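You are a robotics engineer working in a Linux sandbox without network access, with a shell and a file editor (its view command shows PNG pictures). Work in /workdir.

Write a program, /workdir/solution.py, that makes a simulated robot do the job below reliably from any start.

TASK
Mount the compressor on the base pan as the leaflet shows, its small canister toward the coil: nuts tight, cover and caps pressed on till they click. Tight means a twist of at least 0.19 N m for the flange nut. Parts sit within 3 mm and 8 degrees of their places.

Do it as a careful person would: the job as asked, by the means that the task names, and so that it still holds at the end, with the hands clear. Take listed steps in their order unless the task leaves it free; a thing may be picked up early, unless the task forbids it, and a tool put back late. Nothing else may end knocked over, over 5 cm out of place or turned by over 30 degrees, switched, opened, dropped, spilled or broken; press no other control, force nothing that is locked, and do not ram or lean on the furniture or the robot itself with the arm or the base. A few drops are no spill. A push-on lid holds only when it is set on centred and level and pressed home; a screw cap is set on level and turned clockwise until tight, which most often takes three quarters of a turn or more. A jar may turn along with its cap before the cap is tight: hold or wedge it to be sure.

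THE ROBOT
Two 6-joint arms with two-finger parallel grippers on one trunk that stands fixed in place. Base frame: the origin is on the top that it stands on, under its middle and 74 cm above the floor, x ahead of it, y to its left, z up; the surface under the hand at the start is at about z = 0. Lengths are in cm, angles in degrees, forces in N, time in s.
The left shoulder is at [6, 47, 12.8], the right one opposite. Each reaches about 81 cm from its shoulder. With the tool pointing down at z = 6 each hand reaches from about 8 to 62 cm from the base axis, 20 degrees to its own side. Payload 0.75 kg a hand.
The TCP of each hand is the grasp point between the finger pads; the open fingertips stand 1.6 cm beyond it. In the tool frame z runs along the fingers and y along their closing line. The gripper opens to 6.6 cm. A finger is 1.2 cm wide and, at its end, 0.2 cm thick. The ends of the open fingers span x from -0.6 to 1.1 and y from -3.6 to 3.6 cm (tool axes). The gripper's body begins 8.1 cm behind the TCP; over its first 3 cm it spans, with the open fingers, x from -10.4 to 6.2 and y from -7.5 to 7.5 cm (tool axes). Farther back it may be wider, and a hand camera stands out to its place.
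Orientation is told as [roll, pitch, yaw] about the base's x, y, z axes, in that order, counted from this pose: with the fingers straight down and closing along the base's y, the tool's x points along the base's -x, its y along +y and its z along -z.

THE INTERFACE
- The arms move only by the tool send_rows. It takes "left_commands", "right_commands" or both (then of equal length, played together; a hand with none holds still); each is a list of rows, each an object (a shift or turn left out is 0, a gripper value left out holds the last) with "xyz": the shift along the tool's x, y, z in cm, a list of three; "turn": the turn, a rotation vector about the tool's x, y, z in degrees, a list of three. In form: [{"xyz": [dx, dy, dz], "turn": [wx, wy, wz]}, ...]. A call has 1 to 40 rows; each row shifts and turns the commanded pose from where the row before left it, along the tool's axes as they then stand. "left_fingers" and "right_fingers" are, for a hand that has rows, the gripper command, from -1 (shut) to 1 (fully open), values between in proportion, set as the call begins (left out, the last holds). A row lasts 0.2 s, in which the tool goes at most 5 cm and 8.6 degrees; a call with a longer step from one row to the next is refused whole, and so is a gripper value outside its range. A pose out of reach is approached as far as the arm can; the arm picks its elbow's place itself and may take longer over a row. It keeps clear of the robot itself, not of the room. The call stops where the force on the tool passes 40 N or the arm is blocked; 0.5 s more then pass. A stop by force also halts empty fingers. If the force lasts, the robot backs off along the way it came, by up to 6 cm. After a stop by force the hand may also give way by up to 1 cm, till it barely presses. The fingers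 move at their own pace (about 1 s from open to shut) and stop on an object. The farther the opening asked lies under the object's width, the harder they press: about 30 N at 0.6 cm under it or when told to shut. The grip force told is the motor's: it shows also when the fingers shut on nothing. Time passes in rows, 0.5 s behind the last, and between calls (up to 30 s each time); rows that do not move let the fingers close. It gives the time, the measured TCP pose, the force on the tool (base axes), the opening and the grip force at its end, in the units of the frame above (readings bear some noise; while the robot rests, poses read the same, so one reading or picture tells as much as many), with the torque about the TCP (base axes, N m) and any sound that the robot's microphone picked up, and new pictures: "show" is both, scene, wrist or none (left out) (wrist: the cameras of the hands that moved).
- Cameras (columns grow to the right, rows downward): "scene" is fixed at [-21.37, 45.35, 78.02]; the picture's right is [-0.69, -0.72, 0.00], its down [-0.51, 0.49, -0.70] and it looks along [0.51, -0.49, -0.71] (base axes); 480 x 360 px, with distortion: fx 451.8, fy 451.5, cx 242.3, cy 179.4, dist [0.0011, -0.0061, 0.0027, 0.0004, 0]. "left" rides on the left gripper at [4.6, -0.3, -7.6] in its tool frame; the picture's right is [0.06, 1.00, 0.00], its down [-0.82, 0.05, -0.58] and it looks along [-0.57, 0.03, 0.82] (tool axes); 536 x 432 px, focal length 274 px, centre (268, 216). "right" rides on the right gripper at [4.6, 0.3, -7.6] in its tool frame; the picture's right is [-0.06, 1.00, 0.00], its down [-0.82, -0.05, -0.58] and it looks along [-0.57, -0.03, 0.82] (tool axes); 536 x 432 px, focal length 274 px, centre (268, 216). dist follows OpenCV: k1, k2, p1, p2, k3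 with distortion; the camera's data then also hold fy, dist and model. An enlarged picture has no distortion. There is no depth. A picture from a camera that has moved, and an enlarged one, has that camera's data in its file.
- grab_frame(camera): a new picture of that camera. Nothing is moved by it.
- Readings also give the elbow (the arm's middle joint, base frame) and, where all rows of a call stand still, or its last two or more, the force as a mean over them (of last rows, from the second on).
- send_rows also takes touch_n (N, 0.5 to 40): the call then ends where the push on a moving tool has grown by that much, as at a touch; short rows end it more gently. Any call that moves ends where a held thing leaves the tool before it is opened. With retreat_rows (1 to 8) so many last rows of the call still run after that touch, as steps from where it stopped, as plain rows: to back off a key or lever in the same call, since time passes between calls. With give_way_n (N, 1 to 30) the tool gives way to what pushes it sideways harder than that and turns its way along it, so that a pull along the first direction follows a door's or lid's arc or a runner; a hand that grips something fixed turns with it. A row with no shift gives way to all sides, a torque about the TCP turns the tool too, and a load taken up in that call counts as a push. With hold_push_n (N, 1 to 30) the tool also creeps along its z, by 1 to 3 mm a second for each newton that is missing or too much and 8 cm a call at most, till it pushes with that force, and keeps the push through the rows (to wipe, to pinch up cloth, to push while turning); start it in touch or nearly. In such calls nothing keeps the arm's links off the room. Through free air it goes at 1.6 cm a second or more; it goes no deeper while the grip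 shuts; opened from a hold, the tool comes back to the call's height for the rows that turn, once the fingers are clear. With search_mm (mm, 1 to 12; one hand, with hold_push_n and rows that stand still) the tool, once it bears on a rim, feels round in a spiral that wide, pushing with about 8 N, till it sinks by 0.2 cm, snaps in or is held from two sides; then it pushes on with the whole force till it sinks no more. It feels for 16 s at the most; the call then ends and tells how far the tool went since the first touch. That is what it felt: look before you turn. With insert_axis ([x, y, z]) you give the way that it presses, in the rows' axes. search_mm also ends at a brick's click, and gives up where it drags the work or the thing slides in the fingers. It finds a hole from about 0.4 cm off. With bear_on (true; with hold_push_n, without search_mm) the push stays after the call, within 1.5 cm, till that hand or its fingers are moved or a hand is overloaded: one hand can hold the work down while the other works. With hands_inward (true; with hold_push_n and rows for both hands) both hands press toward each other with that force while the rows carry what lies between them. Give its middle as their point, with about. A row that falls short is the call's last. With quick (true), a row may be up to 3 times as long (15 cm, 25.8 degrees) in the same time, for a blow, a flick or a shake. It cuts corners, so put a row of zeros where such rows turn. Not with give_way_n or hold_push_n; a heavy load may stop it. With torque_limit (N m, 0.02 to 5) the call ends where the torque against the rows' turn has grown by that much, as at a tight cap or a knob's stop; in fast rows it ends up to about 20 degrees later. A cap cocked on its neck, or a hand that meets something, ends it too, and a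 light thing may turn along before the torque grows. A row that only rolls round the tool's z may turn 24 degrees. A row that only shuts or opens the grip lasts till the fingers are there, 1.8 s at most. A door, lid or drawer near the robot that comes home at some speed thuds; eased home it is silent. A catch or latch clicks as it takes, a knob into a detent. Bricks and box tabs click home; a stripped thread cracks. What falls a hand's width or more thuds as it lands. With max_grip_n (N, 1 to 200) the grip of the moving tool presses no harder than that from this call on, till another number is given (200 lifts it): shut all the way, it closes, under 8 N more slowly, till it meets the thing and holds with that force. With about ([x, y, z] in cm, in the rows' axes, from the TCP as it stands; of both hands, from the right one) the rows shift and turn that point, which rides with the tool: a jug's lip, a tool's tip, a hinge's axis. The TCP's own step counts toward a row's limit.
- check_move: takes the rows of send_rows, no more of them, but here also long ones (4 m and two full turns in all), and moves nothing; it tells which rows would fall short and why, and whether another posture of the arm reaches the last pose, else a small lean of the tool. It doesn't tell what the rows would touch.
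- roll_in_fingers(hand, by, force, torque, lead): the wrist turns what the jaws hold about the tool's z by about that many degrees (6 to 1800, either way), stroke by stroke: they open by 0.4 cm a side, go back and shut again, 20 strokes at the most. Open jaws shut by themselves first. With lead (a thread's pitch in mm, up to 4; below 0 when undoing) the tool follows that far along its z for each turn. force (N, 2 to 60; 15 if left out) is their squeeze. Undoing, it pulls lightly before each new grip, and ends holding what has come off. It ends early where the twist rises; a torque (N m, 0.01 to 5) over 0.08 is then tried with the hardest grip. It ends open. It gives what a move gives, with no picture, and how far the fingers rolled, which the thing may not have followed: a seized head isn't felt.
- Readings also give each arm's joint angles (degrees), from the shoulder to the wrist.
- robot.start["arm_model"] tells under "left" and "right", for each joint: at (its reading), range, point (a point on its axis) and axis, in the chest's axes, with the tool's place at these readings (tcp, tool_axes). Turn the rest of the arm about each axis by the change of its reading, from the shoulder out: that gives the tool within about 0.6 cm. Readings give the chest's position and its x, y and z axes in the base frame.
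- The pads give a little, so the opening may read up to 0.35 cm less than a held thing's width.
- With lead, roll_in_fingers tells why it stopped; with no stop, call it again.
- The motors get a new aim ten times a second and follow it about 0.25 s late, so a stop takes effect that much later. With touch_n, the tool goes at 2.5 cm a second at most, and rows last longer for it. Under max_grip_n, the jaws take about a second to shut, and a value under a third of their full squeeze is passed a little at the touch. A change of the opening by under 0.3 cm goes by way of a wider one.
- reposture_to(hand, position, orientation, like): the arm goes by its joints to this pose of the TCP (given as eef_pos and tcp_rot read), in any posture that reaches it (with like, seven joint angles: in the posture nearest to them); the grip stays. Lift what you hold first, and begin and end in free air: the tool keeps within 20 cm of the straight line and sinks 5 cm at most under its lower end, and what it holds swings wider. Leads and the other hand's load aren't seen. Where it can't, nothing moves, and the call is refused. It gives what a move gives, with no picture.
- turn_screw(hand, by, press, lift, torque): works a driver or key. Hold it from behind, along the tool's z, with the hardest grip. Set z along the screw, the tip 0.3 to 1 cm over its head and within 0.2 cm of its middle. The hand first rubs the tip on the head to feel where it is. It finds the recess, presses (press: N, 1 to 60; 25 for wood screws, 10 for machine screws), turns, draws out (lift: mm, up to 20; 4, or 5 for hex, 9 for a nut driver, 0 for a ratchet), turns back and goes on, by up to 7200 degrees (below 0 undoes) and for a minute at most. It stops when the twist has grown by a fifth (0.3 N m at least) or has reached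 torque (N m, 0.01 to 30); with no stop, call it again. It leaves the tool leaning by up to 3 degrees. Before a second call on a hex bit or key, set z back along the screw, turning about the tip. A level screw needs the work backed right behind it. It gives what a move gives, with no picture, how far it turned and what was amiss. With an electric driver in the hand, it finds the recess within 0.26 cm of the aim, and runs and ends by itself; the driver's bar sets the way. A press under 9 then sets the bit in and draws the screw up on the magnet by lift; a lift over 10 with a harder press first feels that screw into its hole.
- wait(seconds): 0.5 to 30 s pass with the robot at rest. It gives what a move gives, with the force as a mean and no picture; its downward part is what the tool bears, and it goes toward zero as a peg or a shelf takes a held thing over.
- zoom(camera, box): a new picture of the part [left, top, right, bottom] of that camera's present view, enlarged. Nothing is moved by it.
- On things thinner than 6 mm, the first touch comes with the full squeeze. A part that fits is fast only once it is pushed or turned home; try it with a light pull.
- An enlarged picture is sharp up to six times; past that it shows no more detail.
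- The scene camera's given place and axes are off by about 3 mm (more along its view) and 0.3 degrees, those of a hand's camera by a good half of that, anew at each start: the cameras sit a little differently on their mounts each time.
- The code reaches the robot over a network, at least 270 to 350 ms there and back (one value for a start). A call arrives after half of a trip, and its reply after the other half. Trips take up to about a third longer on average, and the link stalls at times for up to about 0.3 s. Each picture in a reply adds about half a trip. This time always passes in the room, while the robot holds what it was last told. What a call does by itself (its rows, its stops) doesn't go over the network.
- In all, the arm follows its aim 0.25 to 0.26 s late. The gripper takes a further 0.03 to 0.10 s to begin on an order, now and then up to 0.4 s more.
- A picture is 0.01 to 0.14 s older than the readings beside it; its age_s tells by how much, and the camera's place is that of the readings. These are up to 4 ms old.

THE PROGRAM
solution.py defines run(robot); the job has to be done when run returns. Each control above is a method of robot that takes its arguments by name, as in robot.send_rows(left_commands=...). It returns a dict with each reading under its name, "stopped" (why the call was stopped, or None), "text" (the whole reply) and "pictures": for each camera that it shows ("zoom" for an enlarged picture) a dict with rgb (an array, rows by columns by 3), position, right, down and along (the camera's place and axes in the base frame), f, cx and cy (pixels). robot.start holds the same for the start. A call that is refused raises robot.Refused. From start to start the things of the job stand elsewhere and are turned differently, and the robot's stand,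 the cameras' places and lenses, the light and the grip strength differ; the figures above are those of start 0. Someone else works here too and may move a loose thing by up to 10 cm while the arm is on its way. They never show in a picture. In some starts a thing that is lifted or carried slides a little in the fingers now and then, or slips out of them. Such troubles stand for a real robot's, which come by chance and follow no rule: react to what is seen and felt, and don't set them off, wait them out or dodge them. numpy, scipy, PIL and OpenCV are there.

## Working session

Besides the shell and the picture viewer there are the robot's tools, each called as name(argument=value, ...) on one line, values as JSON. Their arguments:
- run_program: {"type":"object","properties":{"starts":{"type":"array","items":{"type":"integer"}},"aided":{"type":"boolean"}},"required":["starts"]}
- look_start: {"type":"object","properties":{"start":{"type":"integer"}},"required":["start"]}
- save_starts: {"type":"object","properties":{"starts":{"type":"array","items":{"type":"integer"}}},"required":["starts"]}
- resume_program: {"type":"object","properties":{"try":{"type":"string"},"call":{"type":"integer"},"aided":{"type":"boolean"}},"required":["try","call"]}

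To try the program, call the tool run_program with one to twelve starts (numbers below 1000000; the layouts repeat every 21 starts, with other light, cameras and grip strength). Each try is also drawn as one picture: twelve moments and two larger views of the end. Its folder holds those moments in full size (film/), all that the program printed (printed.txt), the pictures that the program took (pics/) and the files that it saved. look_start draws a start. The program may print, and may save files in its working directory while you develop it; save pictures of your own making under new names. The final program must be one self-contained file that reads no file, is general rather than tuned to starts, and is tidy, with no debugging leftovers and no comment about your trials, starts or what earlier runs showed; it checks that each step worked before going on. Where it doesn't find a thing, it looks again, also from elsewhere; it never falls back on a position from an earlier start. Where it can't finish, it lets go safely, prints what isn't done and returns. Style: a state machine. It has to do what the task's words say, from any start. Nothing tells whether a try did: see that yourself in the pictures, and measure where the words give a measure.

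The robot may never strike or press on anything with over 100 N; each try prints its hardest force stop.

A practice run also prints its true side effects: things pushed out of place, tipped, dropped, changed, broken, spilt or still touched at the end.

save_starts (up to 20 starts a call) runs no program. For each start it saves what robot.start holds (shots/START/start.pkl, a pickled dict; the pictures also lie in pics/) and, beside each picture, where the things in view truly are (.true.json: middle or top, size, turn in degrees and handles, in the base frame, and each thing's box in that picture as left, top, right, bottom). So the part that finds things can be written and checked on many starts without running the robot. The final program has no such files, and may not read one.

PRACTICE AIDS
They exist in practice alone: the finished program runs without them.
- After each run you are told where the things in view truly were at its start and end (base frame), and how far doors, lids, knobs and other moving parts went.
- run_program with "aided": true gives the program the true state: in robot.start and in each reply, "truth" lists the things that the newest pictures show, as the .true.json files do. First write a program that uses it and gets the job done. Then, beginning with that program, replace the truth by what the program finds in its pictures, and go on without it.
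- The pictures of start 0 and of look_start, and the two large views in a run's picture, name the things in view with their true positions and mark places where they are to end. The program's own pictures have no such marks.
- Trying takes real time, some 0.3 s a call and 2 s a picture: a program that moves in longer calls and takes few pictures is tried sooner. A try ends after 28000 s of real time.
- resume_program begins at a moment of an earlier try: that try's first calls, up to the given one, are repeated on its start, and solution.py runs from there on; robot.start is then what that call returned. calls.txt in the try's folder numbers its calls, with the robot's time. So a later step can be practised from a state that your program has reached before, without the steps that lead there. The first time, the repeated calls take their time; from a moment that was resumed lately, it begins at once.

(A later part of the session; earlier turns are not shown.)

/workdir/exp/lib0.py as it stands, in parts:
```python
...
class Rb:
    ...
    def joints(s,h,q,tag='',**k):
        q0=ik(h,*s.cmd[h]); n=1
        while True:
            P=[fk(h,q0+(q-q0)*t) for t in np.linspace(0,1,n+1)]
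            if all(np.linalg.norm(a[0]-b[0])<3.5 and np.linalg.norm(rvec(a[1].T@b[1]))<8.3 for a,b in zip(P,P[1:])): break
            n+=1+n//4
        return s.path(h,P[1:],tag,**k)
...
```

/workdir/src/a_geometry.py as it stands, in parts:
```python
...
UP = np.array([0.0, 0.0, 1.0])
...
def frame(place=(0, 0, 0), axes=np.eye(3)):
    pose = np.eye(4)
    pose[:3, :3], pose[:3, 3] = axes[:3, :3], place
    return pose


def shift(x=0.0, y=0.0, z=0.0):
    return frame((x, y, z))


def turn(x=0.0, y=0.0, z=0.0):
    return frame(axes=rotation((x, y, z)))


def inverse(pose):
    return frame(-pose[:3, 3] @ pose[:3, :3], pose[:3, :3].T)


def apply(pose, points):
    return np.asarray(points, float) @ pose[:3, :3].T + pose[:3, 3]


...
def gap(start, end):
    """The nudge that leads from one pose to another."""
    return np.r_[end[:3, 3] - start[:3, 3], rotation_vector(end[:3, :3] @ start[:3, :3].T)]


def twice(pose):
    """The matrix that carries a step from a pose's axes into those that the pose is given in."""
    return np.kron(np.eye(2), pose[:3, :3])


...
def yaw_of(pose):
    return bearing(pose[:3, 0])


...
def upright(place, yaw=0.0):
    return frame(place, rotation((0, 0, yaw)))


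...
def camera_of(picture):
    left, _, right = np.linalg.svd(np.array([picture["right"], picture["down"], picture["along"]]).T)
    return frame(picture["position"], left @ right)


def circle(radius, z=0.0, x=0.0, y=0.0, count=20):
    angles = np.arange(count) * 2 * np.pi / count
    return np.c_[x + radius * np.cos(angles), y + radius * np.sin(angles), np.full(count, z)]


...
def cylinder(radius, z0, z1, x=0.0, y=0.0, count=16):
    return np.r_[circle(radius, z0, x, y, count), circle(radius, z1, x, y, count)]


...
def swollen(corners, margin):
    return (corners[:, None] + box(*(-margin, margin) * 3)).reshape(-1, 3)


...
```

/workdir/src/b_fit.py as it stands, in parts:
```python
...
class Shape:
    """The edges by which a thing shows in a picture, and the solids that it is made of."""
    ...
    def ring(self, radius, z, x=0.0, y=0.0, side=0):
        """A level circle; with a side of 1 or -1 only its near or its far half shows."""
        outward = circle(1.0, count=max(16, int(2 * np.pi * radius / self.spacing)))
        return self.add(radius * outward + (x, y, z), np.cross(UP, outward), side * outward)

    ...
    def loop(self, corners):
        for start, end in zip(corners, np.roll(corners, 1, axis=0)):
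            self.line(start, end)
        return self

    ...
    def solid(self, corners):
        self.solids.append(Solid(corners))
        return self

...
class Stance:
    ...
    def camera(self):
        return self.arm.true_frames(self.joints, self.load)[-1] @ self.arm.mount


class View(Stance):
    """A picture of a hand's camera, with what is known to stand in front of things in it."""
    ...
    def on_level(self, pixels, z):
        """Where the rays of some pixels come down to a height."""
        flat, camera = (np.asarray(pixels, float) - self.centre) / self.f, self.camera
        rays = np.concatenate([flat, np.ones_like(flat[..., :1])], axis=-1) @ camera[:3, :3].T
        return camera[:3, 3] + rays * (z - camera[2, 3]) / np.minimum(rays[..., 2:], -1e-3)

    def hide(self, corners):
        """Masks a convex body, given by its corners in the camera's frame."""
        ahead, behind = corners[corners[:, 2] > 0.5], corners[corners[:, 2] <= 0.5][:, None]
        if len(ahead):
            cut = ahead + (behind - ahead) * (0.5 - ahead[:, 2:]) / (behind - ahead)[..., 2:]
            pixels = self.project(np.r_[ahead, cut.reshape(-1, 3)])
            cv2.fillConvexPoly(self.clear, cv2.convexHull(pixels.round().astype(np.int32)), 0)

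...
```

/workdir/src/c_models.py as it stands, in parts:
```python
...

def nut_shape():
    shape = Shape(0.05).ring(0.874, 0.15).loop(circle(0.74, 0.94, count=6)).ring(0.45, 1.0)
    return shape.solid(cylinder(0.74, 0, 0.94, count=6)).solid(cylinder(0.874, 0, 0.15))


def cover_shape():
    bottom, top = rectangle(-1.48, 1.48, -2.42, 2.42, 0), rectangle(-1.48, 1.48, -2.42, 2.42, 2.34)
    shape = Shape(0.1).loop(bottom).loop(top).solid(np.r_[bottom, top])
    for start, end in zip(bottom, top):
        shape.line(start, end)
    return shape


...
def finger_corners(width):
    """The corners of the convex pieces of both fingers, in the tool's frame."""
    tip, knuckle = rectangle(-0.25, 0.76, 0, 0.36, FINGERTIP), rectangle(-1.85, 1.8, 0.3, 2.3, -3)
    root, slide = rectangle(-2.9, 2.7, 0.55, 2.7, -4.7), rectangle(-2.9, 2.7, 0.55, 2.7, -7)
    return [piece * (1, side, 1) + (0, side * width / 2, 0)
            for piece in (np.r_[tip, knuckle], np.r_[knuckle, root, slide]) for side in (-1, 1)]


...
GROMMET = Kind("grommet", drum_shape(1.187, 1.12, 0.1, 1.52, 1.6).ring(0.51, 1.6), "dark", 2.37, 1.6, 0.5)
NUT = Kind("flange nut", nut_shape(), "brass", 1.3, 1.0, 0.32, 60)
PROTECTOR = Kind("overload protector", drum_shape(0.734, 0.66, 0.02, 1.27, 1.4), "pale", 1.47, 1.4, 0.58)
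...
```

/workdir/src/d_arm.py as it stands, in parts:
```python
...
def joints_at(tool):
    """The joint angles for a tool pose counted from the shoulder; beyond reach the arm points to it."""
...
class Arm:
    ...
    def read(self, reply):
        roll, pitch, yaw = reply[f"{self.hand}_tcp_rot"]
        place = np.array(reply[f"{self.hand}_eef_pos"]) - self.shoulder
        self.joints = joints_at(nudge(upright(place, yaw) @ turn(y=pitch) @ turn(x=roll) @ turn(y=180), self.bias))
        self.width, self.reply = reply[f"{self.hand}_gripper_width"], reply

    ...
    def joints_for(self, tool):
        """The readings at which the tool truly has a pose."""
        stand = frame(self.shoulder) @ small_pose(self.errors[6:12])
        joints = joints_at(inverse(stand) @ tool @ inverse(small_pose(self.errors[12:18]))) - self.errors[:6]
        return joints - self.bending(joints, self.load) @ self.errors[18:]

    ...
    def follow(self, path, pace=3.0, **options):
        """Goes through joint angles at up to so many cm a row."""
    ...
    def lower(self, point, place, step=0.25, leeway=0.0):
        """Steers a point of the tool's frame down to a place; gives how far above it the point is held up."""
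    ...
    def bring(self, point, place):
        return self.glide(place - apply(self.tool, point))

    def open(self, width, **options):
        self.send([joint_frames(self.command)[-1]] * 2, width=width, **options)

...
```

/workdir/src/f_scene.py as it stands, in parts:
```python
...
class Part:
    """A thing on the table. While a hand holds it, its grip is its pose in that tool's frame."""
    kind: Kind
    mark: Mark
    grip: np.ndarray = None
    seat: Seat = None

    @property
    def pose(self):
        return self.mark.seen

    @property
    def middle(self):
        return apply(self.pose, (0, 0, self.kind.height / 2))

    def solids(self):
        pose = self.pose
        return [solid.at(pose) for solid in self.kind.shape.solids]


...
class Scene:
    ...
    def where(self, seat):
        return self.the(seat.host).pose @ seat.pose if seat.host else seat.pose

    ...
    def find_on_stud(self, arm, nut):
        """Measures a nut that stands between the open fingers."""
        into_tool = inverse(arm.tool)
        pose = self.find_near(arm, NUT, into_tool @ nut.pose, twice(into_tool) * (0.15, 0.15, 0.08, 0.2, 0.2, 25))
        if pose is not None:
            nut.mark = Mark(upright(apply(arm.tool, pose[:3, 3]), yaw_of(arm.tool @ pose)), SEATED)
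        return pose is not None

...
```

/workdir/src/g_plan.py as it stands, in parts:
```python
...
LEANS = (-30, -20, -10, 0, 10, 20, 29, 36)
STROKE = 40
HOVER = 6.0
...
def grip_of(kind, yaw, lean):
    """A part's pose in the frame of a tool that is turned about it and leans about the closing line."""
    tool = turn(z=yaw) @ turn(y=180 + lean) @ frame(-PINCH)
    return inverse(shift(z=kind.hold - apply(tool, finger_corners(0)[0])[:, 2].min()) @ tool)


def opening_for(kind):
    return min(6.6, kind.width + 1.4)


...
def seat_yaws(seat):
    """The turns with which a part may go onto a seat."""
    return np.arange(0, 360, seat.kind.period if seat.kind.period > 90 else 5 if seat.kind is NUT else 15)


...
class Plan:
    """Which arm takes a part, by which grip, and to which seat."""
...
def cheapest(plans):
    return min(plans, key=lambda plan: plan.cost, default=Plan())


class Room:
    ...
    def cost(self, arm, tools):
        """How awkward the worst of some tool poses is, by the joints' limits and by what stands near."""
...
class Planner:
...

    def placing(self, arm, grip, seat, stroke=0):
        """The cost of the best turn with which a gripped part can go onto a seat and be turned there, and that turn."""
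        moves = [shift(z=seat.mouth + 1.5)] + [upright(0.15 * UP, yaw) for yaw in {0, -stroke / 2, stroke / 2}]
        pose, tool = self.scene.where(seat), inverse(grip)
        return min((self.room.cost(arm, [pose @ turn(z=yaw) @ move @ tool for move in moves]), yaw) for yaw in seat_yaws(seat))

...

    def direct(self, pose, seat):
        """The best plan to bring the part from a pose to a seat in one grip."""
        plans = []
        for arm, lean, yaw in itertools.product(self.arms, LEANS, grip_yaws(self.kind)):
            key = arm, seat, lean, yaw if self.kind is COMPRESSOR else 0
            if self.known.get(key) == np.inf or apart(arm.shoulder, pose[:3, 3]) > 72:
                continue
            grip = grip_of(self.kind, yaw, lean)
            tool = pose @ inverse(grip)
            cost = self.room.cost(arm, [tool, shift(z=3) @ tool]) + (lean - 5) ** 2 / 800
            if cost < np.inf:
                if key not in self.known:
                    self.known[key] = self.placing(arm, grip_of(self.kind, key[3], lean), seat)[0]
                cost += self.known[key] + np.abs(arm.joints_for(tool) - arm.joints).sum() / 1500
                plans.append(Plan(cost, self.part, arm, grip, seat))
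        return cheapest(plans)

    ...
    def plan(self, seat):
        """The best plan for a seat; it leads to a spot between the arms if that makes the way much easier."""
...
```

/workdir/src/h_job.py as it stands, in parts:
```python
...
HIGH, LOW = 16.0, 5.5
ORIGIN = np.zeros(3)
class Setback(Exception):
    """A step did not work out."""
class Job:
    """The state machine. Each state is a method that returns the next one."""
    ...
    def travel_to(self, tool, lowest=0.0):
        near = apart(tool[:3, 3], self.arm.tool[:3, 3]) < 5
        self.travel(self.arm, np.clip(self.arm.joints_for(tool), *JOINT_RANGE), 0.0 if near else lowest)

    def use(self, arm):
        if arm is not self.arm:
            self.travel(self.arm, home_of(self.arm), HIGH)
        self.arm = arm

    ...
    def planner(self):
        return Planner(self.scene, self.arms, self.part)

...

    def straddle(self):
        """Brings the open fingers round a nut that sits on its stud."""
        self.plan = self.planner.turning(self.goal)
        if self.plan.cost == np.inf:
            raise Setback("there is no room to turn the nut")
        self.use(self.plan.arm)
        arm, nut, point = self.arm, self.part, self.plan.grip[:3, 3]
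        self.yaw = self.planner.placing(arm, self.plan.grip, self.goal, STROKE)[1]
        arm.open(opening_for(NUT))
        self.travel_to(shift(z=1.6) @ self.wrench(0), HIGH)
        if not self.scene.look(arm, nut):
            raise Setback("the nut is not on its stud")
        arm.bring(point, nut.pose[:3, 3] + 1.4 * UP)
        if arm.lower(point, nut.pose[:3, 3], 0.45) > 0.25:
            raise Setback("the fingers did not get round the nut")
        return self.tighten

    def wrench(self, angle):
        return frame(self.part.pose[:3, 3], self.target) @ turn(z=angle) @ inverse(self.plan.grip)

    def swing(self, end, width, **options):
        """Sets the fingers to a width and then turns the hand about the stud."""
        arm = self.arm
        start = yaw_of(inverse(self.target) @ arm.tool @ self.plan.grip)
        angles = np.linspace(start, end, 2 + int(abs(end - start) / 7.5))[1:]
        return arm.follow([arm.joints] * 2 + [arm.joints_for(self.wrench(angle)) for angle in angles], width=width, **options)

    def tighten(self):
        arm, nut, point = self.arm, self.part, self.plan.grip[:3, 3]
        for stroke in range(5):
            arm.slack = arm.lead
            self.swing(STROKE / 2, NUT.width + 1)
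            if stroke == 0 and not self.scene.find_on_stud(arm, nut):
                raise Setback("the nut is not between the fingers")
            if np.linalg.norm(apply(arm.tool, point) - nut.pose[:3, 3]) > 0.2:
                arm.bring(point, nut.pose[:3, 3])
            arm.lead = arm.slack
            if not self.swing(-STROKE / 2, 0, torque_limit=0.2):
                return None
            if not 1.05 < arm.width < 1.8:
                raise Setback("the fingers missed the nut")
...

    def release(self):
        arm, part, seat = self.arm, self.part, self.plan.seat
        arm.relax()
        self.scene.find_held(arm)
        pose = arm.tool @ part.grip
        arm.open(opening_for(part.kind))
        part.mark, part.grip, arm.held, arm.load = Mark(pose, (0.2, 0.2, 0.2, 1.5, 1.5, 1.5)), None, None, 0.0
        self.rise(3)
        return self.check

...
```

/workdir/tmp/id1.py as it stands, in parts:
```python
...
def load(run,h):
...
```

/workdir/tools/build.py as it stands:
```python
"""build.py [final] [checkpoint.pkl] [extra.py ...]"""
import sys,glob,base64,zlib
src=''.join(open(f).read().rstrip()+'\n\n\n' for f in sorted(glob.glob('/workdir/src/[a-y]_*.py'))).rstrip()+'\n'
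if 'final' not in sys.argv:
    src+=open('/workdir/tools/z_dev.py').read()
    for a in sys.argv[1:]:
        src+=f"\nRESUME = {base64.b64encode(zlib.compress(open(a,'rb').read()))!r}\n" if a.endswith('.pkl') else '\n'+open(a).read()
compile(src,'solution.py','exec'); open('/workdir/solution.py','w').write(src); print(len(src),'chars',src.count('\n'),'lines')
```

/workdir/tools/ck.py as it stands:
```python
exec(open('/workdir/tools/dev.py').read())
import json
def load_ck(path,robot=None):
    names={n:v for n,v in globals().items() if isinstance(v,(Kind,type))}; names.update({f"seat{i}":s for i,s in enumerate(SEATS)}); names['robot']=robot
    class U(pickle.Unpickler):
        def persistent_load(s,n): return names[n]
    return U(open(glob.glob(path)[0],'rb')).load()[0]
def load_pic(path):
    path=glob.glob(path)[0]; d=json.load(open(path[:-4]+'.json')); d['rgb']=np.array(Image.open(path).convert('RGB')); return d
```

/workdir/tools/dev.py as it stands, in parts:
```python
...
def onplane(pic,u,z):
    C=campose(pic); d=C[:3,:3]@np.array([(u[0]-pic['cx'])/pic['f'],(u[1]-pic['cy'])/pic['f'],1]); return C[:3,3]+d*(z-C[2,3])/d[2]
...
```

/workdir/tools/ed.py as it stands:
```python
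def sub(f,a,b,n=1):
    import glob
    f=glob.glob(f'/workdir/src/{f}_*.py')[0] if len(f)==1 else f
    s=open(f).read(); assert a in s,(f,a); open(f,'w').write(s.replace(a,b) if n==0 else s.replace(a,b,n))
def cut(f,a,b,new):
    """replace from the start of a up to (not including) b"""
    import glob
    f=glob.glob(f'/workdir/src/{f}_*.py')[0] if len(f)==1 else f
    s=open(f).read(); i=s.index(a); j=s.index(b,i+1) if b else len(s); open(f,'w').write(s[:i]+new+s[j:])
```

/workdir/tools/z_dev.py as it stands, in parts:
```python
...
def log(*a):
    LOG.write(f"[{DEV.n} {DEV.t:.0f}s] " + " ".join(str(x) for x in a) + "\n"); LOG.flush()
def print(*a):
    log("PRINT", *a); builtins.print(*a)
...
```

View /workdir/tmp/m.png

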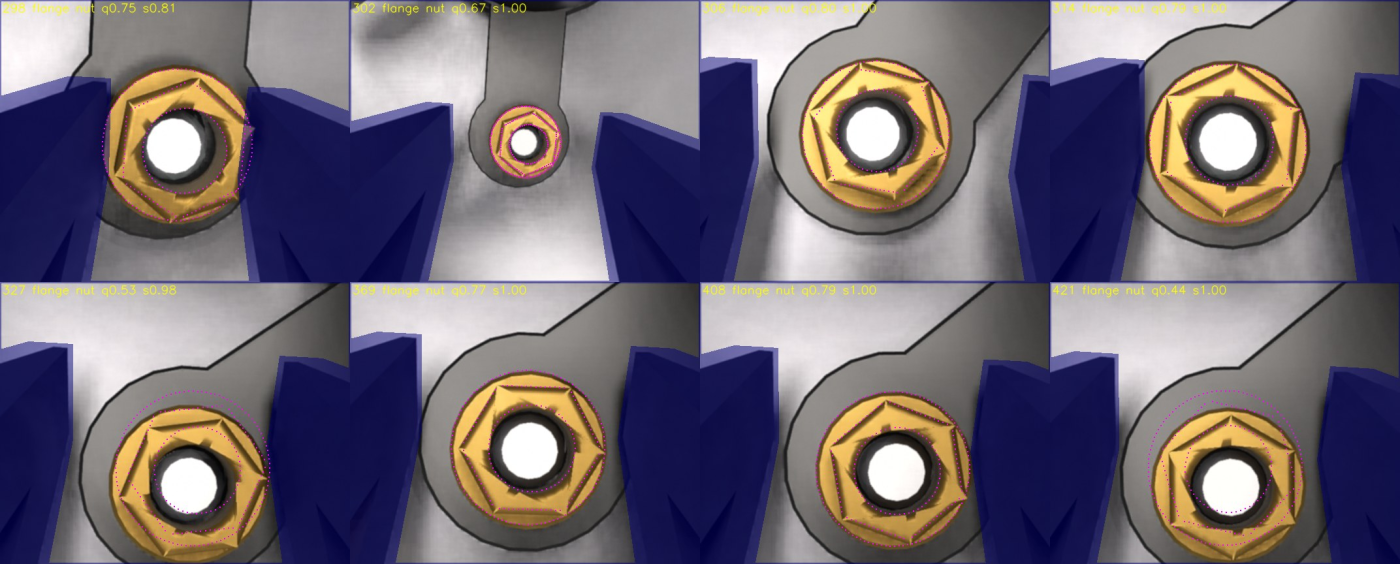

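```bash
cd /workdir && ls runs/034*/pics | head -30; cat > tmp/a.py <<'E'
exec(open('/workdir/tools/ck.py').read())
for f in sorted(glob.glob('runs/034*/pics/*.png'))[-11:]:
    p=load_pic(f); im=p['rgb'].astype(float); m=(im[...,0]>1.3*im[...,2]+5); m=ndimage.binary_fill_holes(ndimage.binary_closing(m,iterations=2))
    lab,n=ndimage.label(m); m=lab==np.bincount(lab.ravel())[1:].argmax()+1
    pts=np.argwhere(m&~ndimage.binary_erosion(m))[:,::-1]
    t=[x for x in json.load(open(f[:-4]+'.true.json'))['things'] if 'flange' in x['name']] if glob.glob(f[:-4]+'.true.json') else None
    out=[]
    for z in (3.0,):
        P=np.array([onplane(p,u+.5,z) for u in pts])[:,:2]; A=np.c_[2*P,np.ones(len(P))]; s=np.linalg.lstsq(A,(P**2).sum(1),rcond=None)[0]; out+=[s[:2],np.sqrt(s[2]+s[:2]@s[:2]).round(3)]
    print(f[-14:],p['position'],round(p['f']),out,t)
E
python3 tmp/a.py
```

```text
327_zoom.json
327_zoom.png
342_zoom.json
342_zoom.png
346_zoom.json
346_zoom.png
351_zoom.json
351_zoom.png
359_zoom.json
359_zoom.png
373_zoom.json
373_zoom.png
388_zoom.json
388_zoom.png
404_zoom.json
404_zoom.png
418_zoom.json
418_zoom.png
432_zoom.json
432_zoom.png
445_zoom.json
445_zoom.png
459_zoom.json
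459_zoom.png
473_zoom.json
473_zoom.png
s/346_zoom.png [32.25, 3.81, 16.79] 826 [array([31.922,  5.077]), np.float64(0.93)] None
s/351_zoom.png [31.69, 5.46, 15.14] 1495 [array([31.784,  4.931]), np.float64(0.939)] None
s/359_zoom.png [31.56, 5.17, 13.8] 1406 [array([31.744,  4.863]), np.float64(0.954)] None
s/373_zoom.png [31.67, 5.28, 13.7] 1374 [array([31.273,  5.455]), np.float64(0.945)] None
s/388_zoom.png [31.21, 5.61, 13.65] 1358 [array([31.006,  5.686]), np.float64(0.943)] None
s/404_zoom.png [31.01, 6.03, 13.81] 1383 [array([30.741,  6.039]), np.float64(0.936)] None
s/418_zoom.png [30.7, 6.34, 13.73] 1374 [array([30.516,  6.296]), np.float64(0.932)] None
s/432_zoom.png [30.55, 6.59, 13.6] 1358 [array([30.186,  6.541]), np.float64(0.925)] None
s/445_zoom.png [30.15, 6.85, 13.65] 1374 [array([29.872,  6.945]), np.float64(0.921)] None
s/459_zoom.png [29.84, 7.3, 13.52] 1370 [array([29.499,  7.372]), np.float64(0.917)] None
s/473_zoom.png [29.45, 7.82, 13.56] 1370 [array([29.197,  7.943]), np.float64(0.91)] None
```

```bash
cd /workdir && cat > tmp/a.py <<'E'
import cv2,numpy as np,glob
a=cv2.imread('runs/034_start8/fit_0314.jpg'); b=cv2.imread('runs/034_start8/pics/445_zoom.png')
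fs=sorted(glob.glob('runs/031_start8/fit_*.jpg')); print([f[-8:-4] for f in fs[-10:]])
c=[cv2.imread(f) for f in fs[-9:]]
top=np.hstack([cv2.resize(x[70:370,110:410],None,fx=2.2,fy=2.2,interpolation=cv2.INTER_CUBIC) for x in (a,np.roll(b,-50,0))])
bot=np.hstack([cv2.resize(x,(330,266)) for x in c[:4]])
cv2.imwrite('tmp/m.png',np.vstack([top,bot]))
E
python3 tmp/a.py; tools/lg 031 252 283; cat tools/dims.py
```

```text
['0230', '0248', '0252', '0257', '0262', '0266', '0275', '0278', '0281', '0283']
[252] fit compressor q0.71 s0.97 at[28.91 -0.59 2.22] yaw-0.4 tilt0.2 truth[28.6, 0.0, 8.7] yaw-90.0 tilt0 err[0.3 -0.61 -0.08]
[252] PRINT off [-0.02 -0.05 0.08 0.13 -0.14 0.06]
[252] STATE choose compressor left w6.6
[252] STATE approach flange nut left w6.6 cost6.1 lean29 to seat4
[257] fit flange nut q0.76 s1.00 at[17.11 -17.82 -0.36] yaw26.7 tilt0.2 truth[17.3, -17.1, 0.5] yaw56.0 tilt0 err[-0.19 -0.72 -0.36]
[257] STATE approach flange nut left w6.6 cost8.5 lean20 to seat4
[262] fit flange nut q0.78 s1.00 at[17.12 -17.75 -0.08] yaw26.5 tilt0.0 truth[17.3, -17.1, 0.5] yaw56.0 tilt0 err[-0.18 -0.65 -0.08]
[262] STATE grasp flange nut left w6.6 cost9.1 lean20 to seat4
[266] fit flange nut q0.77 s1.00 at[17.12 -17.82 -0.04] yaw26.5 tilt0.1 truth[17.3, -17.1, 0.5] yaw56.0 tilt0 err[-0.18 -0.72 -0.04]
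[272] lower 5 miss [0.06 -0.01 -0.03] lead [0.24 0.74 0.54 0.3 -0.2 -0.38]
[275] fit flange nut q0.75 s0.80 at[16.98 -17.96 -0.01] yaw26.0 tilt2.9 truth[17.2, -17.3, 0.5] yaw48.0 tilt3 err[-0.24 -0.67 -0.01]
[275] STATE carry flange nut left w1.55
[278] fit flange nut q0.80 s0.80 at[17.07 -17.68 1.78] yaw25.7 tilt3.8 truth[17.2, -17.0, 2.3] yaw48.0 tilt3 err[-0.15 -0.7 -0.02]
[279] STATE align flange nut left w1.55
[281] fit flange nut q0.80 s0.79 at[31.71 7.32 4.53] yaw-0.2 tilt0.4 truth[31.8, 8.0, 5.2] yaw23.0 tilt2 err[-0.09 -0.68 -0.17]
[283] fit landmark q0.93 s0.69 at[30.9 -0.64 0.3 ] yaw-0.1 tilt0.0 
[283] STATE insert flange nut left w1.55
exec(open('/workdir/tools/dev.py').read())
sys.path.insert(0,'exp'); import lib0
from scipy.spatial import cKDTree
def fitdims(build,d0,obs,spread,iters=5,sig=0.3,width=(6,4,3,3,3,3)):
    # obs: list of [view,pose,expected,extra]
    names=list(d0); d=np.array([d0[k] for k in names],float); dd0=d.copy()
    mk=lambda d,ex:build(**dict(zip(names,d)),**ex)
    for it in range(iters):
        n=len(d)+6*len(obs); H=np.zeros((n,n)); g=np.zeros(n); H[:len(d),:len(d)]=np.eye(len(d))/sig**2; g[:len(d)]=(dd0-d)/sig**2
        cache={}; Q=[]
        for k,(v,pose,exp,ex) in enumerate(obs):
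            key=str(ex)
            if key not in cache: cache[key]=[mk(d,ex)]+[mk(d+e*1e-3,ex) for e in np.eye(len(d))]
            S=cache[key]; P,U,N=v.trace(S[0],pose); ok=v.at(v.clear,U)>0; P,U,N=P[ok],U[ok],N[ok]
            noise=max(.5,.009*v.f/apply(pose,P)[:,2].mean())
            off,cl=v.nearest_edges(U,N,int(np.ceil(width[it]*noise)))
            J=np.zeros((len(U),n))
            for j in range(len(d)):
                P2,U2,_=v.trace(S[j+1],pose); dist,i=cKDTree(P2).query(P); J[:,j]=np.where(dist<3e-3,((U2[i]-U)*N).sum(1)/1e-3,0)
            for j in range(6): J[:,len(d)+6*k+j]=((v.project(apply(pose@small_pose(np.eye(6)[j]*1e-3),P))-U)*N).sum(1)/1e-3
            w=cl/(1+(off/(.35*width[it]*noise))**2)**2/noise**2*.3
            H+=J.T@(w[:,None]*J); g+=J.T@(w*off); s=slice(len(d)+6*k,len(d)+6*k+6); F=np.diag(1/np.array(spread,float)**2)
            H[s,s]+=F; g[s]+=F@step_of(inverse(pose)@exp); Q.append(np.mean(cl*(abs(off)<2*noise)))
        x=np.linalg.solve(H,g); d+=x[:len(d)]
        for k,o in enumerate(obs): o[1]=o[1]@small_pose(x[len(d)+6*k:len(d)+6*k+6])
    sd=np.sqrt(np.diag(np.linalg.inv(H)))[:len(d)]
    print(', '.join(f'{k}={a:.3f}({s:.3f})' for k,a,s in zip(names,d,sd))); print('Q',np.round(Q,2))
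    return lambda ex={}:mk(d,ex)
def hidefingers(v,h,w):
    M=inverse(small_pose(MOUNT0[h]))
    for s in(-1,1):
        v.hide(apply(M,np.array([[-.5,-.1,1.9],[.9,-.1,1.9],[.9,.3,1.9],[-3,.5,-4.7],[2.2,2.5,-3],[2.2,.4,-3],[-3,2.7,-4.7]])*[1,s,1]+[0,s*w/2,0]))
        v.hide(apply(M,box(-3,3,.55,2.7,-6,-3.6)*[1,s,1]+[0,s*w/2,0]))
MOUNT0={'left':np.array([4.645,-.279,-7.679,-28.103,-26.434,83.636]),'right':np.array([4.645,.286,-7.562,-26.908,-28.515,90.211])}
```

View /workdir/tmp/m.png

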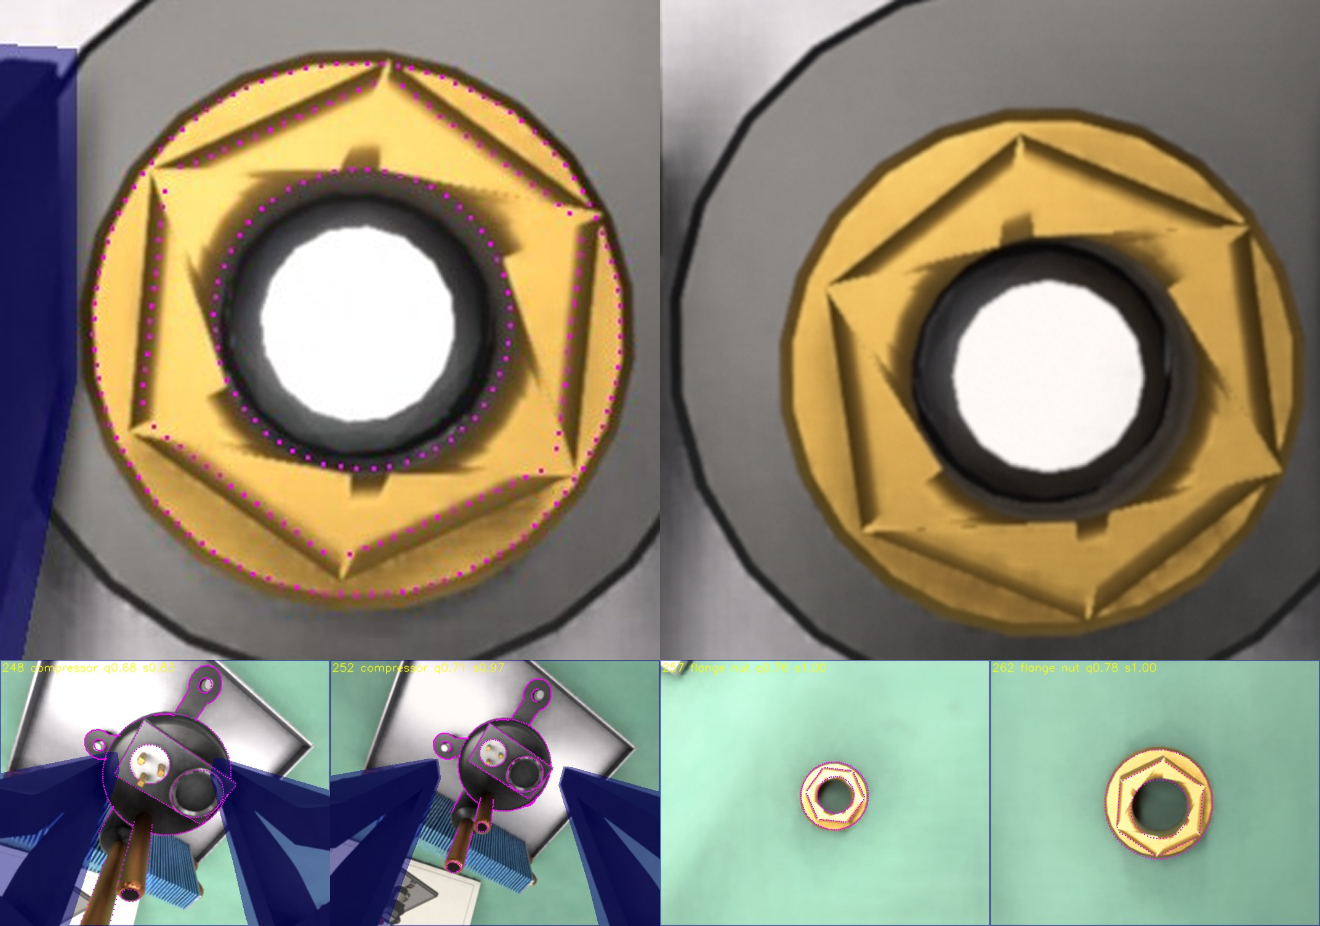

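```bash
cd /workdir && cat >> tools/ck.py <<'E'
def view_of(path,arm,width=None):
    p=load_pic(path); arm.joints=joints_at(frame(-arm.shoulder)@camera_of(p)@inverse(arm.told_mount)); v=View(p,arm)
    for c in finger_corners(width or arm.width): v.hide(apply(inverse(arm.mount),swollen(c,.05)))
    return v
E
cat > tmp/a.py <<'E'
exec(open('/workdir/tools/ck.py').read())
job=load_ck('runs/034*/ck_0302_straddle.pkl'); arm=job.arms[0]
def ns(a,b,c,d,e):
    shape = Shape(0.05).ring(a, 0.11).ring(b, 0.15).loop(circle(c, 0.92, count=6)).loop(circle(d, 1.0, count=6)).ring(e, 1.0)
    return shape.solid(np.r_[cylinder(c, 0, 0.92, count=6), circle(d, 1.0, count=6)]).solid(cylinder(a-.02, 0, 0.13))
yaws=[22,22,22,-175,-358,-539,-724,-889,-1044,-1222,-1411]
for f,y in zip(sorted(glob.glob('runs/034*/pics/*.png'))[-11:],yaws):
    v=view_of(f,arm,2.3); z=3.3+(y-22)/360*.125; im=v.rgb; m=(im[...,0]>1.3*im[...,2]+5); c=v.on_level(np.argwhere(m).mean(0)[::-1],z+.15)
    guess=inverse(v.camera)@upright(c-.15*UP); S=twice(inverse(v.camera))*(.2,.2,.4,.2,.2,25); out=[]
    for blur in (0,2.5):
      if blur: v.rgb=cv2.GaussianBlur(v.rgb,(0,0),blur); v.smooth=cv2.GaussianBlur(v.rgb,(0,0),.8)
      for s in (NUT.shape,ns(.9,.86,.79,.715,.47),ns(.9,.86,.77,.7,.47)):
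        fit=v.fit(s,[guess],S@S.T); out.append(f'{(v.camera@fit.pose)[2,3]-z:5.2f} q{fit.quality:.2f}')
    print(f[-12:],*out,sep=' | ')
E
python3 tmp/a.py
```

```text
346_zoom.png | -0.49 q0.79 | -0.30 q0.72 | -0.20 q0.62 | -0.40 q0.61 | -0.34 q0.49 | -0.34 q0.46
351_zoom.png |  0.05 q0.87 | -0.30 q0.89 | -0.26 q0.89 |  0.10 q0.68 | -0.32 q0.79 | -0.21 q0.78
359_zoom.png | -0.23 q0.81 | -0.21 q0.91 | -0.19 q0.89 | -0.41 q0.75 | -0.24 q0.84 | -0.15 q0.82
373_zoom.png | -0.42 q0.80 | -0.25 q0.86 | -0.22 q0.86 | -0.43 q0.72 | -0.27 q0.75 | -0.19 q0.74
388_zoom.png | -0.38 q0.80 | -0.22 q0.86 | -0.19 q0.87 | -0.41 q0.73 | -0.25 q0.79 | -0.16 q0.76
404_zoom.png | -0.22 q0.80 | -0.25 q0.86 | -0.22 q0.86 | -0.44 q0.69 | -0.27 q0.77 | -0.19 q0.75
418_zoom.png | -0.40 q0.76 | -0.24 q0.88 | -0.20 q0.88 | -0.43 q0.74 | -0.26 q0.81 | -0.17 q0.78
432_zoom.png | -0.44 q0.79 | -0.26 q0.86 | -0.23 q0.85 | -0.44 q0.70 | -0.29 q0.75 | -0.20 q0.74
445_zoom.png | -0.26 q0.85 | -0.25 q0.84 | -0.23 q0.85 | -0.45 q0.71 | -0.28 q0.76 | -0.20 q0.74
459_zoom.png | -0.25 q0.81 | -0.25 q0.86 | -0.22 q0.85 | -0.43 q0.70 | -0.26 q0.75 | -0.19 q0.74
473_zoom.png | -0.43 q0.79 | -0.26 q0.84 | -0.23 q0.85 | -0.45 q0.73 | -0.28 q0.76 | -0.20 q0.75
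```

```bash
cd /workdir && cat > tmp/e.py <<'E'
exec(open('tools/ed.py').read())
cut('c','def nut_shape','def cover_shape','''def nut_shape():
    edge, top = circle(0.77, 0.92, count=6), circle(0.7, 1.0, count=6)
    shape = Shape(0.05).ring(0.9, 0.11).ring(0.86, 0.15).loop(edge).loop(top).ring(0.47, 1.0)
    return shape.solid(np.r_[edge * (1, 1, 0), edge, top]).solid(cylinder(0.88, 0, 0.13))


''')
sub('c','"brass", 1.3, 1.0, 0.32, 60','"brass", 1.4, 1.0, 0.32, 60')
cut('g','    def placing(self','    def direct(self','''    def placing(self, arm, grip, seat):
        """The cost of the best turn with which a gripped part can go onto a seat, and that turn."""
        poses, tool = [self.scene.where(seat) @ shift(z=z) for z in (0.15, seat.mouth + 1.5)], inverse(grip)
        return min((self.room.cost(arm, [pose @ turn(z=yaw) @ tool for pose in poses]), yaw) for yaw in seat_yaws(seat))

    def turning(self, seat):
        """The best plan to turn a nut on its stud. Its grip is that in the middle of the stroke."""
        poses, plans = [self.scene.where(seat) @ shift(z=z) for z in (0.15, seat.mouth + 1.5)], []
        for arm, lean in itertools.product(self.arms, LEANS):
            grips = [grip_of(NUT, yaw, lean) for yaw in range(0, 360, 5)]
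            costs = [self.room.cost(arm, [pose @ inverse(grip) for pose in poses]) for grip in grips]
            for stroke in STROKES:
                worst = ndimage.maximum_filter1d(costs, stroke // 5 + 1, mode="wrap")
                plans.append(Plan(worst.min() + 240 / stroke, self.part, arm, grips[worst.argmin()], seat, stroke))
        return cheapest(plans)

''')
sub('g','STROKE = 40','STROKES = (30, 40, 50, 60, 90, 120)')
sub('g','''    seat: Seat = None

''','''    seat: Seat = None
    stroke: float = 0.0

''')
sub('f','(0.15, 0.15, 0.08, 0.2, 0.2, 25)','(0.3, 0.3, 0.15, 0.2, 0.2, 25)')
cut('h','    def straddle','    def release','''    def straddle(self):
        """Brings the open fingers round a nut that sits on its stud."""
        self.plan, self.yaw = self.planner.turning(self.goal), 0.0
        if self.plan.cost == np.inf:
            raise Setback("there is no room to turn the nut")
        self.use(self.plan.arm)
        arm, nut, point = self.arm, self.part, self.plan.grip[:3, 3]
        arm.open(opening_for(NUT))
        self.travel_to(self.wrench(0, 1.6 * UP), HIGH)
        if not self.scene.find_on_stud(arm, nut):
            raise Setback("the nut is not on its stud")
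        arm.bring(point, nut.pose[:3, 3] + 1.4 * UP)
        if arm.lower(point, nut.pose[:3, 3], 0.45) > 0.25:
            raise Setback("the fingers did not get round the nut")
        return self.tighten

    def wrench(self, angle, offset):
        return frame(self.part.pose[:3, 3] + offset, self.target) @ turn(z=angle) @ inverse(self.plan.grip)

    def swing(self, end, width, pull=ORIGIN, **options):
        """Sets the fingers to a width and then turns the hand about the stud."""
        arm = self.arm
        start = yaw_of(inverse(self.target) @ arm.tool @ self.plan.grip)
        shares = np.linspace(0, 1, 2 + int(abs(end - start) / 7.5))[1:]
        path = [arm.joints_for(self.wrench(start + share * (end - start), share * pull)) for share in shares]
        return arm.follow([arm.joints] * 2 + path, width=width, **options)

    def tighten(self):
        arm, nut, point, stroke = self.arm, self.part, self.plan.grip[:3, 3], self.plan.stroke
        for count in range(4):
            self.swing(stroke / 2, NUT.width + 1)
            if count == 0 and not self.scene.find_on_stud(arm, nut):
                raise Setback("the nut is not between the fingers")
            if np.linalg.norm(apply(arm.tool, point) - nut.pose[:3, 3]) > 0.2:
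                arm.bring(point, nut.pose[:3, 3])
            drift = gap(self.target, nut.pose)[:3] * (1, 1, 0)
            if not self.swing(-stroke / 2, 0, np.clip(-0.25 * drift, -0.3, 0.3), torque_limit=0.2):
                return self.snug
            if not 1.05 < arm.width < 1.8:
                raise Setback("the fingers missed the nut")
        return self.tighten

    def snug(self):
        return None

''')
E
python3 tmp/e.py; cat > exp/x6.py <<'E'
_swing=Job.swing
def swing(self,end,width,*a,**k):
    arm=self.arm; r=_swing(self,end,width,*a,**k); tq=np.array(arm.reply[arm.hand+'_torque'])
    log('SW',end,r,f'{yaw_of(inverse(self.target) @ arm.tool @ self.plan.grip):.1f}','w',arm.width,'e',apply(arm.tool,self.plan.grip[:3,3])-self.part.pose[:3,3],'T',tq,round(tq@arm.tool[:3,2],2),'j4',arm.joints[4].round()); return r
Job.swing=swing
def STOP(job,name): return DEV.n>283+240
E
python3 tools/build.py runs/031_start8/ck_0283_insert.pkl exp/x6.py
```

```text
268443 chars 1670 lines
```

resume_program(try="031_start8", call=283, aided=true)

```text
start 8: the program ran to its end; ended at 915 s after 222 calls; force stops 0; side effects: cp nut2 is still touched; picture: runs/035_start8/film.png
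truly, at the start (base frame, cm): compressor middle [29.0, 24.8, 6.4], turned -174.0 degrees; rubber grommet middle [14.2, -3.3, 0.8], turned -8.0 degrees; rubber grommet middle [13.5, -29.0, 0.8], turned 123.0 degrees; rubber grommet middle [9.4, -18.3, 0.8], turned -144.0 degrees; overload protector middle [18.1, 41.0, 0.7], turned 86.0 degrees; flange nut middle [30.8, -20.0, 0.5], turned -156.0 degrees; flange nut middle [30.9, -33.8, 0.5], turned -163.0 degrees; flange nut middle [17.3, -17.1, 0.5], turned 56.0 degrees; terminal cover middle [11.5, 13.4, 1.2], turned -146.0 degrees; red pipe cap middle [36.8, 38.2, 0.8], turned -4.0 degrees; blue pipe cap middle [31.7, 42.9, 0.8], turned 107.0 degrees; nut driver middle [33.0, -39.0, 9.3], turned -90.0 degrees; base pan middle [31.0, 0.0, 3.9], turned -90.0 degrees; leaflet middle [61.0, -10.7, 13.3], turned -81.0 degrees
truly, at the end (base frame, cm): compressor middle [27.4, 0.2, 8.7], turned -84.0 degrees; rubber grommet middle [22.1, -0.3, 1.5], turned 118.0 degrees; rubber grommet middle [30.3, 5.6, 1.5], turned -82.0 degrees; rubber grommet middle [31.3, -4.5, 1.5], turned 56.0 degrees; overload protector middle [18.1, 41.0, 0.7], turned 86.0 degrees; flange nut middle [30.8, -20.0, 0.5], turned -156.0 degrees; flange nut middle [30.9, -33.8, 0.5], turned -163.0 degrees; flange nut middle [30.3, 5.5, 3.1], turned -1.0 degrees; terminal cover middle [11.5, 13.4, 1.2], turned -146.0 degrees; blue pipe cap middle [31.7, 42.9, 0.8], turned 107.0 degrees; base pan middle [29.9, 0.4, 3.9], turned -84.0 degrees; nut driver middle [33.0, -39.0, 9.3], turned -90.0 degrees; leaflet middle [61.0, -10.7, 13.3], turned -81.0 degrees
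off [-0.01  0.08  0.46  0.63 -1.3  -0.56]
```

```bash
cd /workdir; W=170 tools/lg 035 | grep -v "SW\|STATE tighten"; tools/lg 035 | grep SW | tail -12
```

```text
[283] STATE insert flange nut left w1.55
[289] lower 5 miss [-0.01 -0. -0.04] lead [0.39 0.57 0.77 -0.16 -0.13 0.33]
[295] lower 6 miss [0.01 -0.06 -0.16] lead [-0.39 1.24 0.63 -0.21 -0.9 0.38]
[295] STATE release flange nut left w1.58
[298] fit flange nut q0.72 s0.78 at[31.79 4.45 3.12] yaw-0.6 tilt1.0 truth[31.9, 5.1, 3.8] yaw22.0 tilt0 err[-0.12 -0.65 -0.18]
[300] STATE check flange nut left w2.77
[302] fit flange nut q0.59 s1.00 at[31.78 4.49 3.06] yaw-0.7 tilt1.5 truth[31.9, 5.1, 3.8] yaw22.0 tilt0 err[-0.13 -0.61 -0.24]
[302] fit flange nut q0.58 s0.99 at[31.79 4.49 3.04] yaw-1.1 tilt2.8 truth[31.9, 5.1, 3.8] yaw22.0 tilt0 err[-0.14 -0.61 -0.26]
[302] PRINT off [-0.01 0.08 0.46 0.63 -1.3 -0.56]
[302] STATE straddle flange nut left w2.77
[306] fit flange nut q0.86 s1.00 at[31.74 4.38 3.02] yaw51.2 tilt1.4 truth[31.9, 5.1, 3.8] yaw22.0 tilt0 err[-0.16 -0.73 -0.28]
[311] lower 4 miss [0.01 -0.03 0.22] lead [-0.44 0.7 0.35 0.1 -0.04 0.07]
[314] fit flange nut q0.89 s1.00 at[31.76 4.38 3.08] yaw-7.4 tilt0.1 truth[31.9, 5.1, 3.8] yaw22.0 tilt0 err[-0.14 -0.72 -0.22]
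[327] fit flange nut q0.86 s0.93 at[31.44 4.64 3.04] yaw72.4 tilt0.2 truth[31.6, 5.4, 3.8] yaw-136.0 tilt0 err[-0.16 -0.76 -0.26]
[340] fit flange nut q0.86 s0.98 at[31.26 4.74 3.02] yaw-17.0 tilt0.2 truth[31.4, 5.5, 3.7] yaw73.0 tilt0 err[-0.15 -0.76 -0.18]
[353] fit flange nut q0.89 s1.00 at[31.3 4.56 2.95] yaw-103.3 tilt0.2 truth[31.4, 5.3, 3.7] yaw-74.0 tilt0 err[-0.1 -0.75 -0.25]
[365] fit flange nut q0.87 s1.00 at[31.08 4.74 2.88] yaw-60.6 tilt0.2 truth[31.2, 5.5, 3.6] yaw150.0 tilt0 err[-0.12 -0.76 -0.22]
[379] fit flange nut q0.85 s0.95 at[30.78 5. 2.82] yaw-24.8 tilt0.1 truth[30.9, 5.7, 3.6] yaw6.0 tilt0 err[-0.13 -0.7 -0.28]
[393] fit flange nut q0.89 s1.00 at[30.89 4.84 2.77] yaw-44.7 tilt0.3 truth[31.0, 5.6, 3.5] yaw-134.0 tilt0 err[-0.11 -0.76 -0.23]
[405] fit flange nut q0.86 s1.00 at[31.12 4.44 2.75] yaw-125.5 tilt0.4 truth[31.2, 5.2, 3.5] yaw84.0 tilt0 err[-0.08 -0.77 -0.25]
[418] fit flange nut q0.89 s1.00 at[31.08 4.34 2.68] yaw-105.6 tilt0.2 truth[31.2, 5.1, 3.4] yaw-75.0 tilt0 err[-0.12 -0.76 -0.22]
[430] fit flange nut q0.87 s0.93 at[30.84 4.58 2.65] yaw-45.8 tilt0.1 truth[31.0, 5.3, 3.4] yaw164.0 tilt0 err[-0.16 -0.72 -0.25]
[444] fit flange nut q0.82 s0.91 at[30.52 5.01 2.6 ] yaw-81.6 tilt0.1 truth[30.7, 5.7, 3.3] yaw9.0 tilt0 err[-0.18 -0.69 -0.2 ]
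[458] fit flange nut q0.87 s0.93 at[30.46 4.79 2.56] yaw-106.4 tilt0.1 truth[30.6, 5.5, 3.3] yaw-136.0 tilt0 err[-0.14 -0.71 -0.24]
[472] fit flange nut q0.87 s1.00 at[30.55 4.64 2.49] yaw-85.3 tilt0.1 truth[30.7, 5.4, 3.2] yaw65.0 tilt0 err[-0.15 -0.76 -0.21]
[486] fit flange nut q0.87 s0.98 at[30.5 4.65 2.42] yaw-134.6 tilt0.1 truth[30.7, 5.4, 3.2] yaw-104.0 tilt0 err[-0.2 -0.75 -0.28]
[498] fit flange nut q0.87 s0.94 at[30.39 4.5 2.36] yaw-139.0 tilt0.4 truth[30.5, 5.2, 3.1] yaw71.0 tilt0 err[-0.12 -0.69 -0.24]
[505] !! stopped in row 5 (left hand): the torque grew by the amount asked; the commanded pose is now the measured one ['stopped in row 5 (left hand): the torque grew by 
[505] STATE snug flange nut left w1.53
[489] SW 20.0 True 20.1 w 2.43 e [0.12 -0.12 -0.09] T [0.14 0.05 -0.06] 0.06 j4 24.0
[490] SW -20.0 True -20.1 w 1.25 e [0.12 0.02 0.16] T [0.13 0.11 0.07] -0.13 j4 45.0
[491] SW 20.0 True 20.1 w 2.42 e [0.11 -0.11 -0.01] T [0.06 0.05 -0.03] 0.02 j4 24.0
[492] SW -20.0 True -20.4 w 1.21 e [-0.04 -0.21 0.17] T [0.01 -0.03 0.08] -0.06 j4 44.0
[493] SW 20.0 True 20.5 w 2.4 e [0.32 0.07 -0.03] T [0.05 0.08 -0.06] 0.03 j4 24.0
[495] SW -20.0 True -20.5 w 1.35 e [-0.06 -0.09 0.15] T [0.02 -0.08 0.07] -0.03 j4 45.0
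[496] SW 20.0 True 20.5 w 2.35 e [0.22 0.05 -0.03] T [0.08 0.12 -0.06] 0.02 j4 24.0
[500] SW -20.0 True -20.2 w 1.55 e [-0.06 0.01 0.03] T [0.05 -0.07 0.03] -0.0 j4 45.0
[501] SW 20.0 True 20.4 w 2.36 e [0.16 -0.07 0. ] T [0.09 0.1 0.02] -0.04 j4 23.0
[502] SW -20.0 True -21.0 w 1.55 e [-0.26 -0.1 0.02] T [0.02 -0.2 0.14] -0.03 j4 45.0
[503] SW 20.0 True 20.6 w 2.38 e [0.29 -0.04 0.01] T [0.07 0.09 -0.08] 0.04 j4 23.0
[505] SW -20.0 False 4.3 w 1.53 e [-0.19 -0.02 0.04] T [0.1 0.07 -0.12] 0.08 j4 30.0
```

```bash
cd /workdir && cat > solution.py <<'E'
import time
def run(robot):
    t=time.time()
    for k in range(2):
        robot.wait(seconds=30)
    print(round(t%10000), round(time.time()%10000))
E
```

```text
(no output)
```

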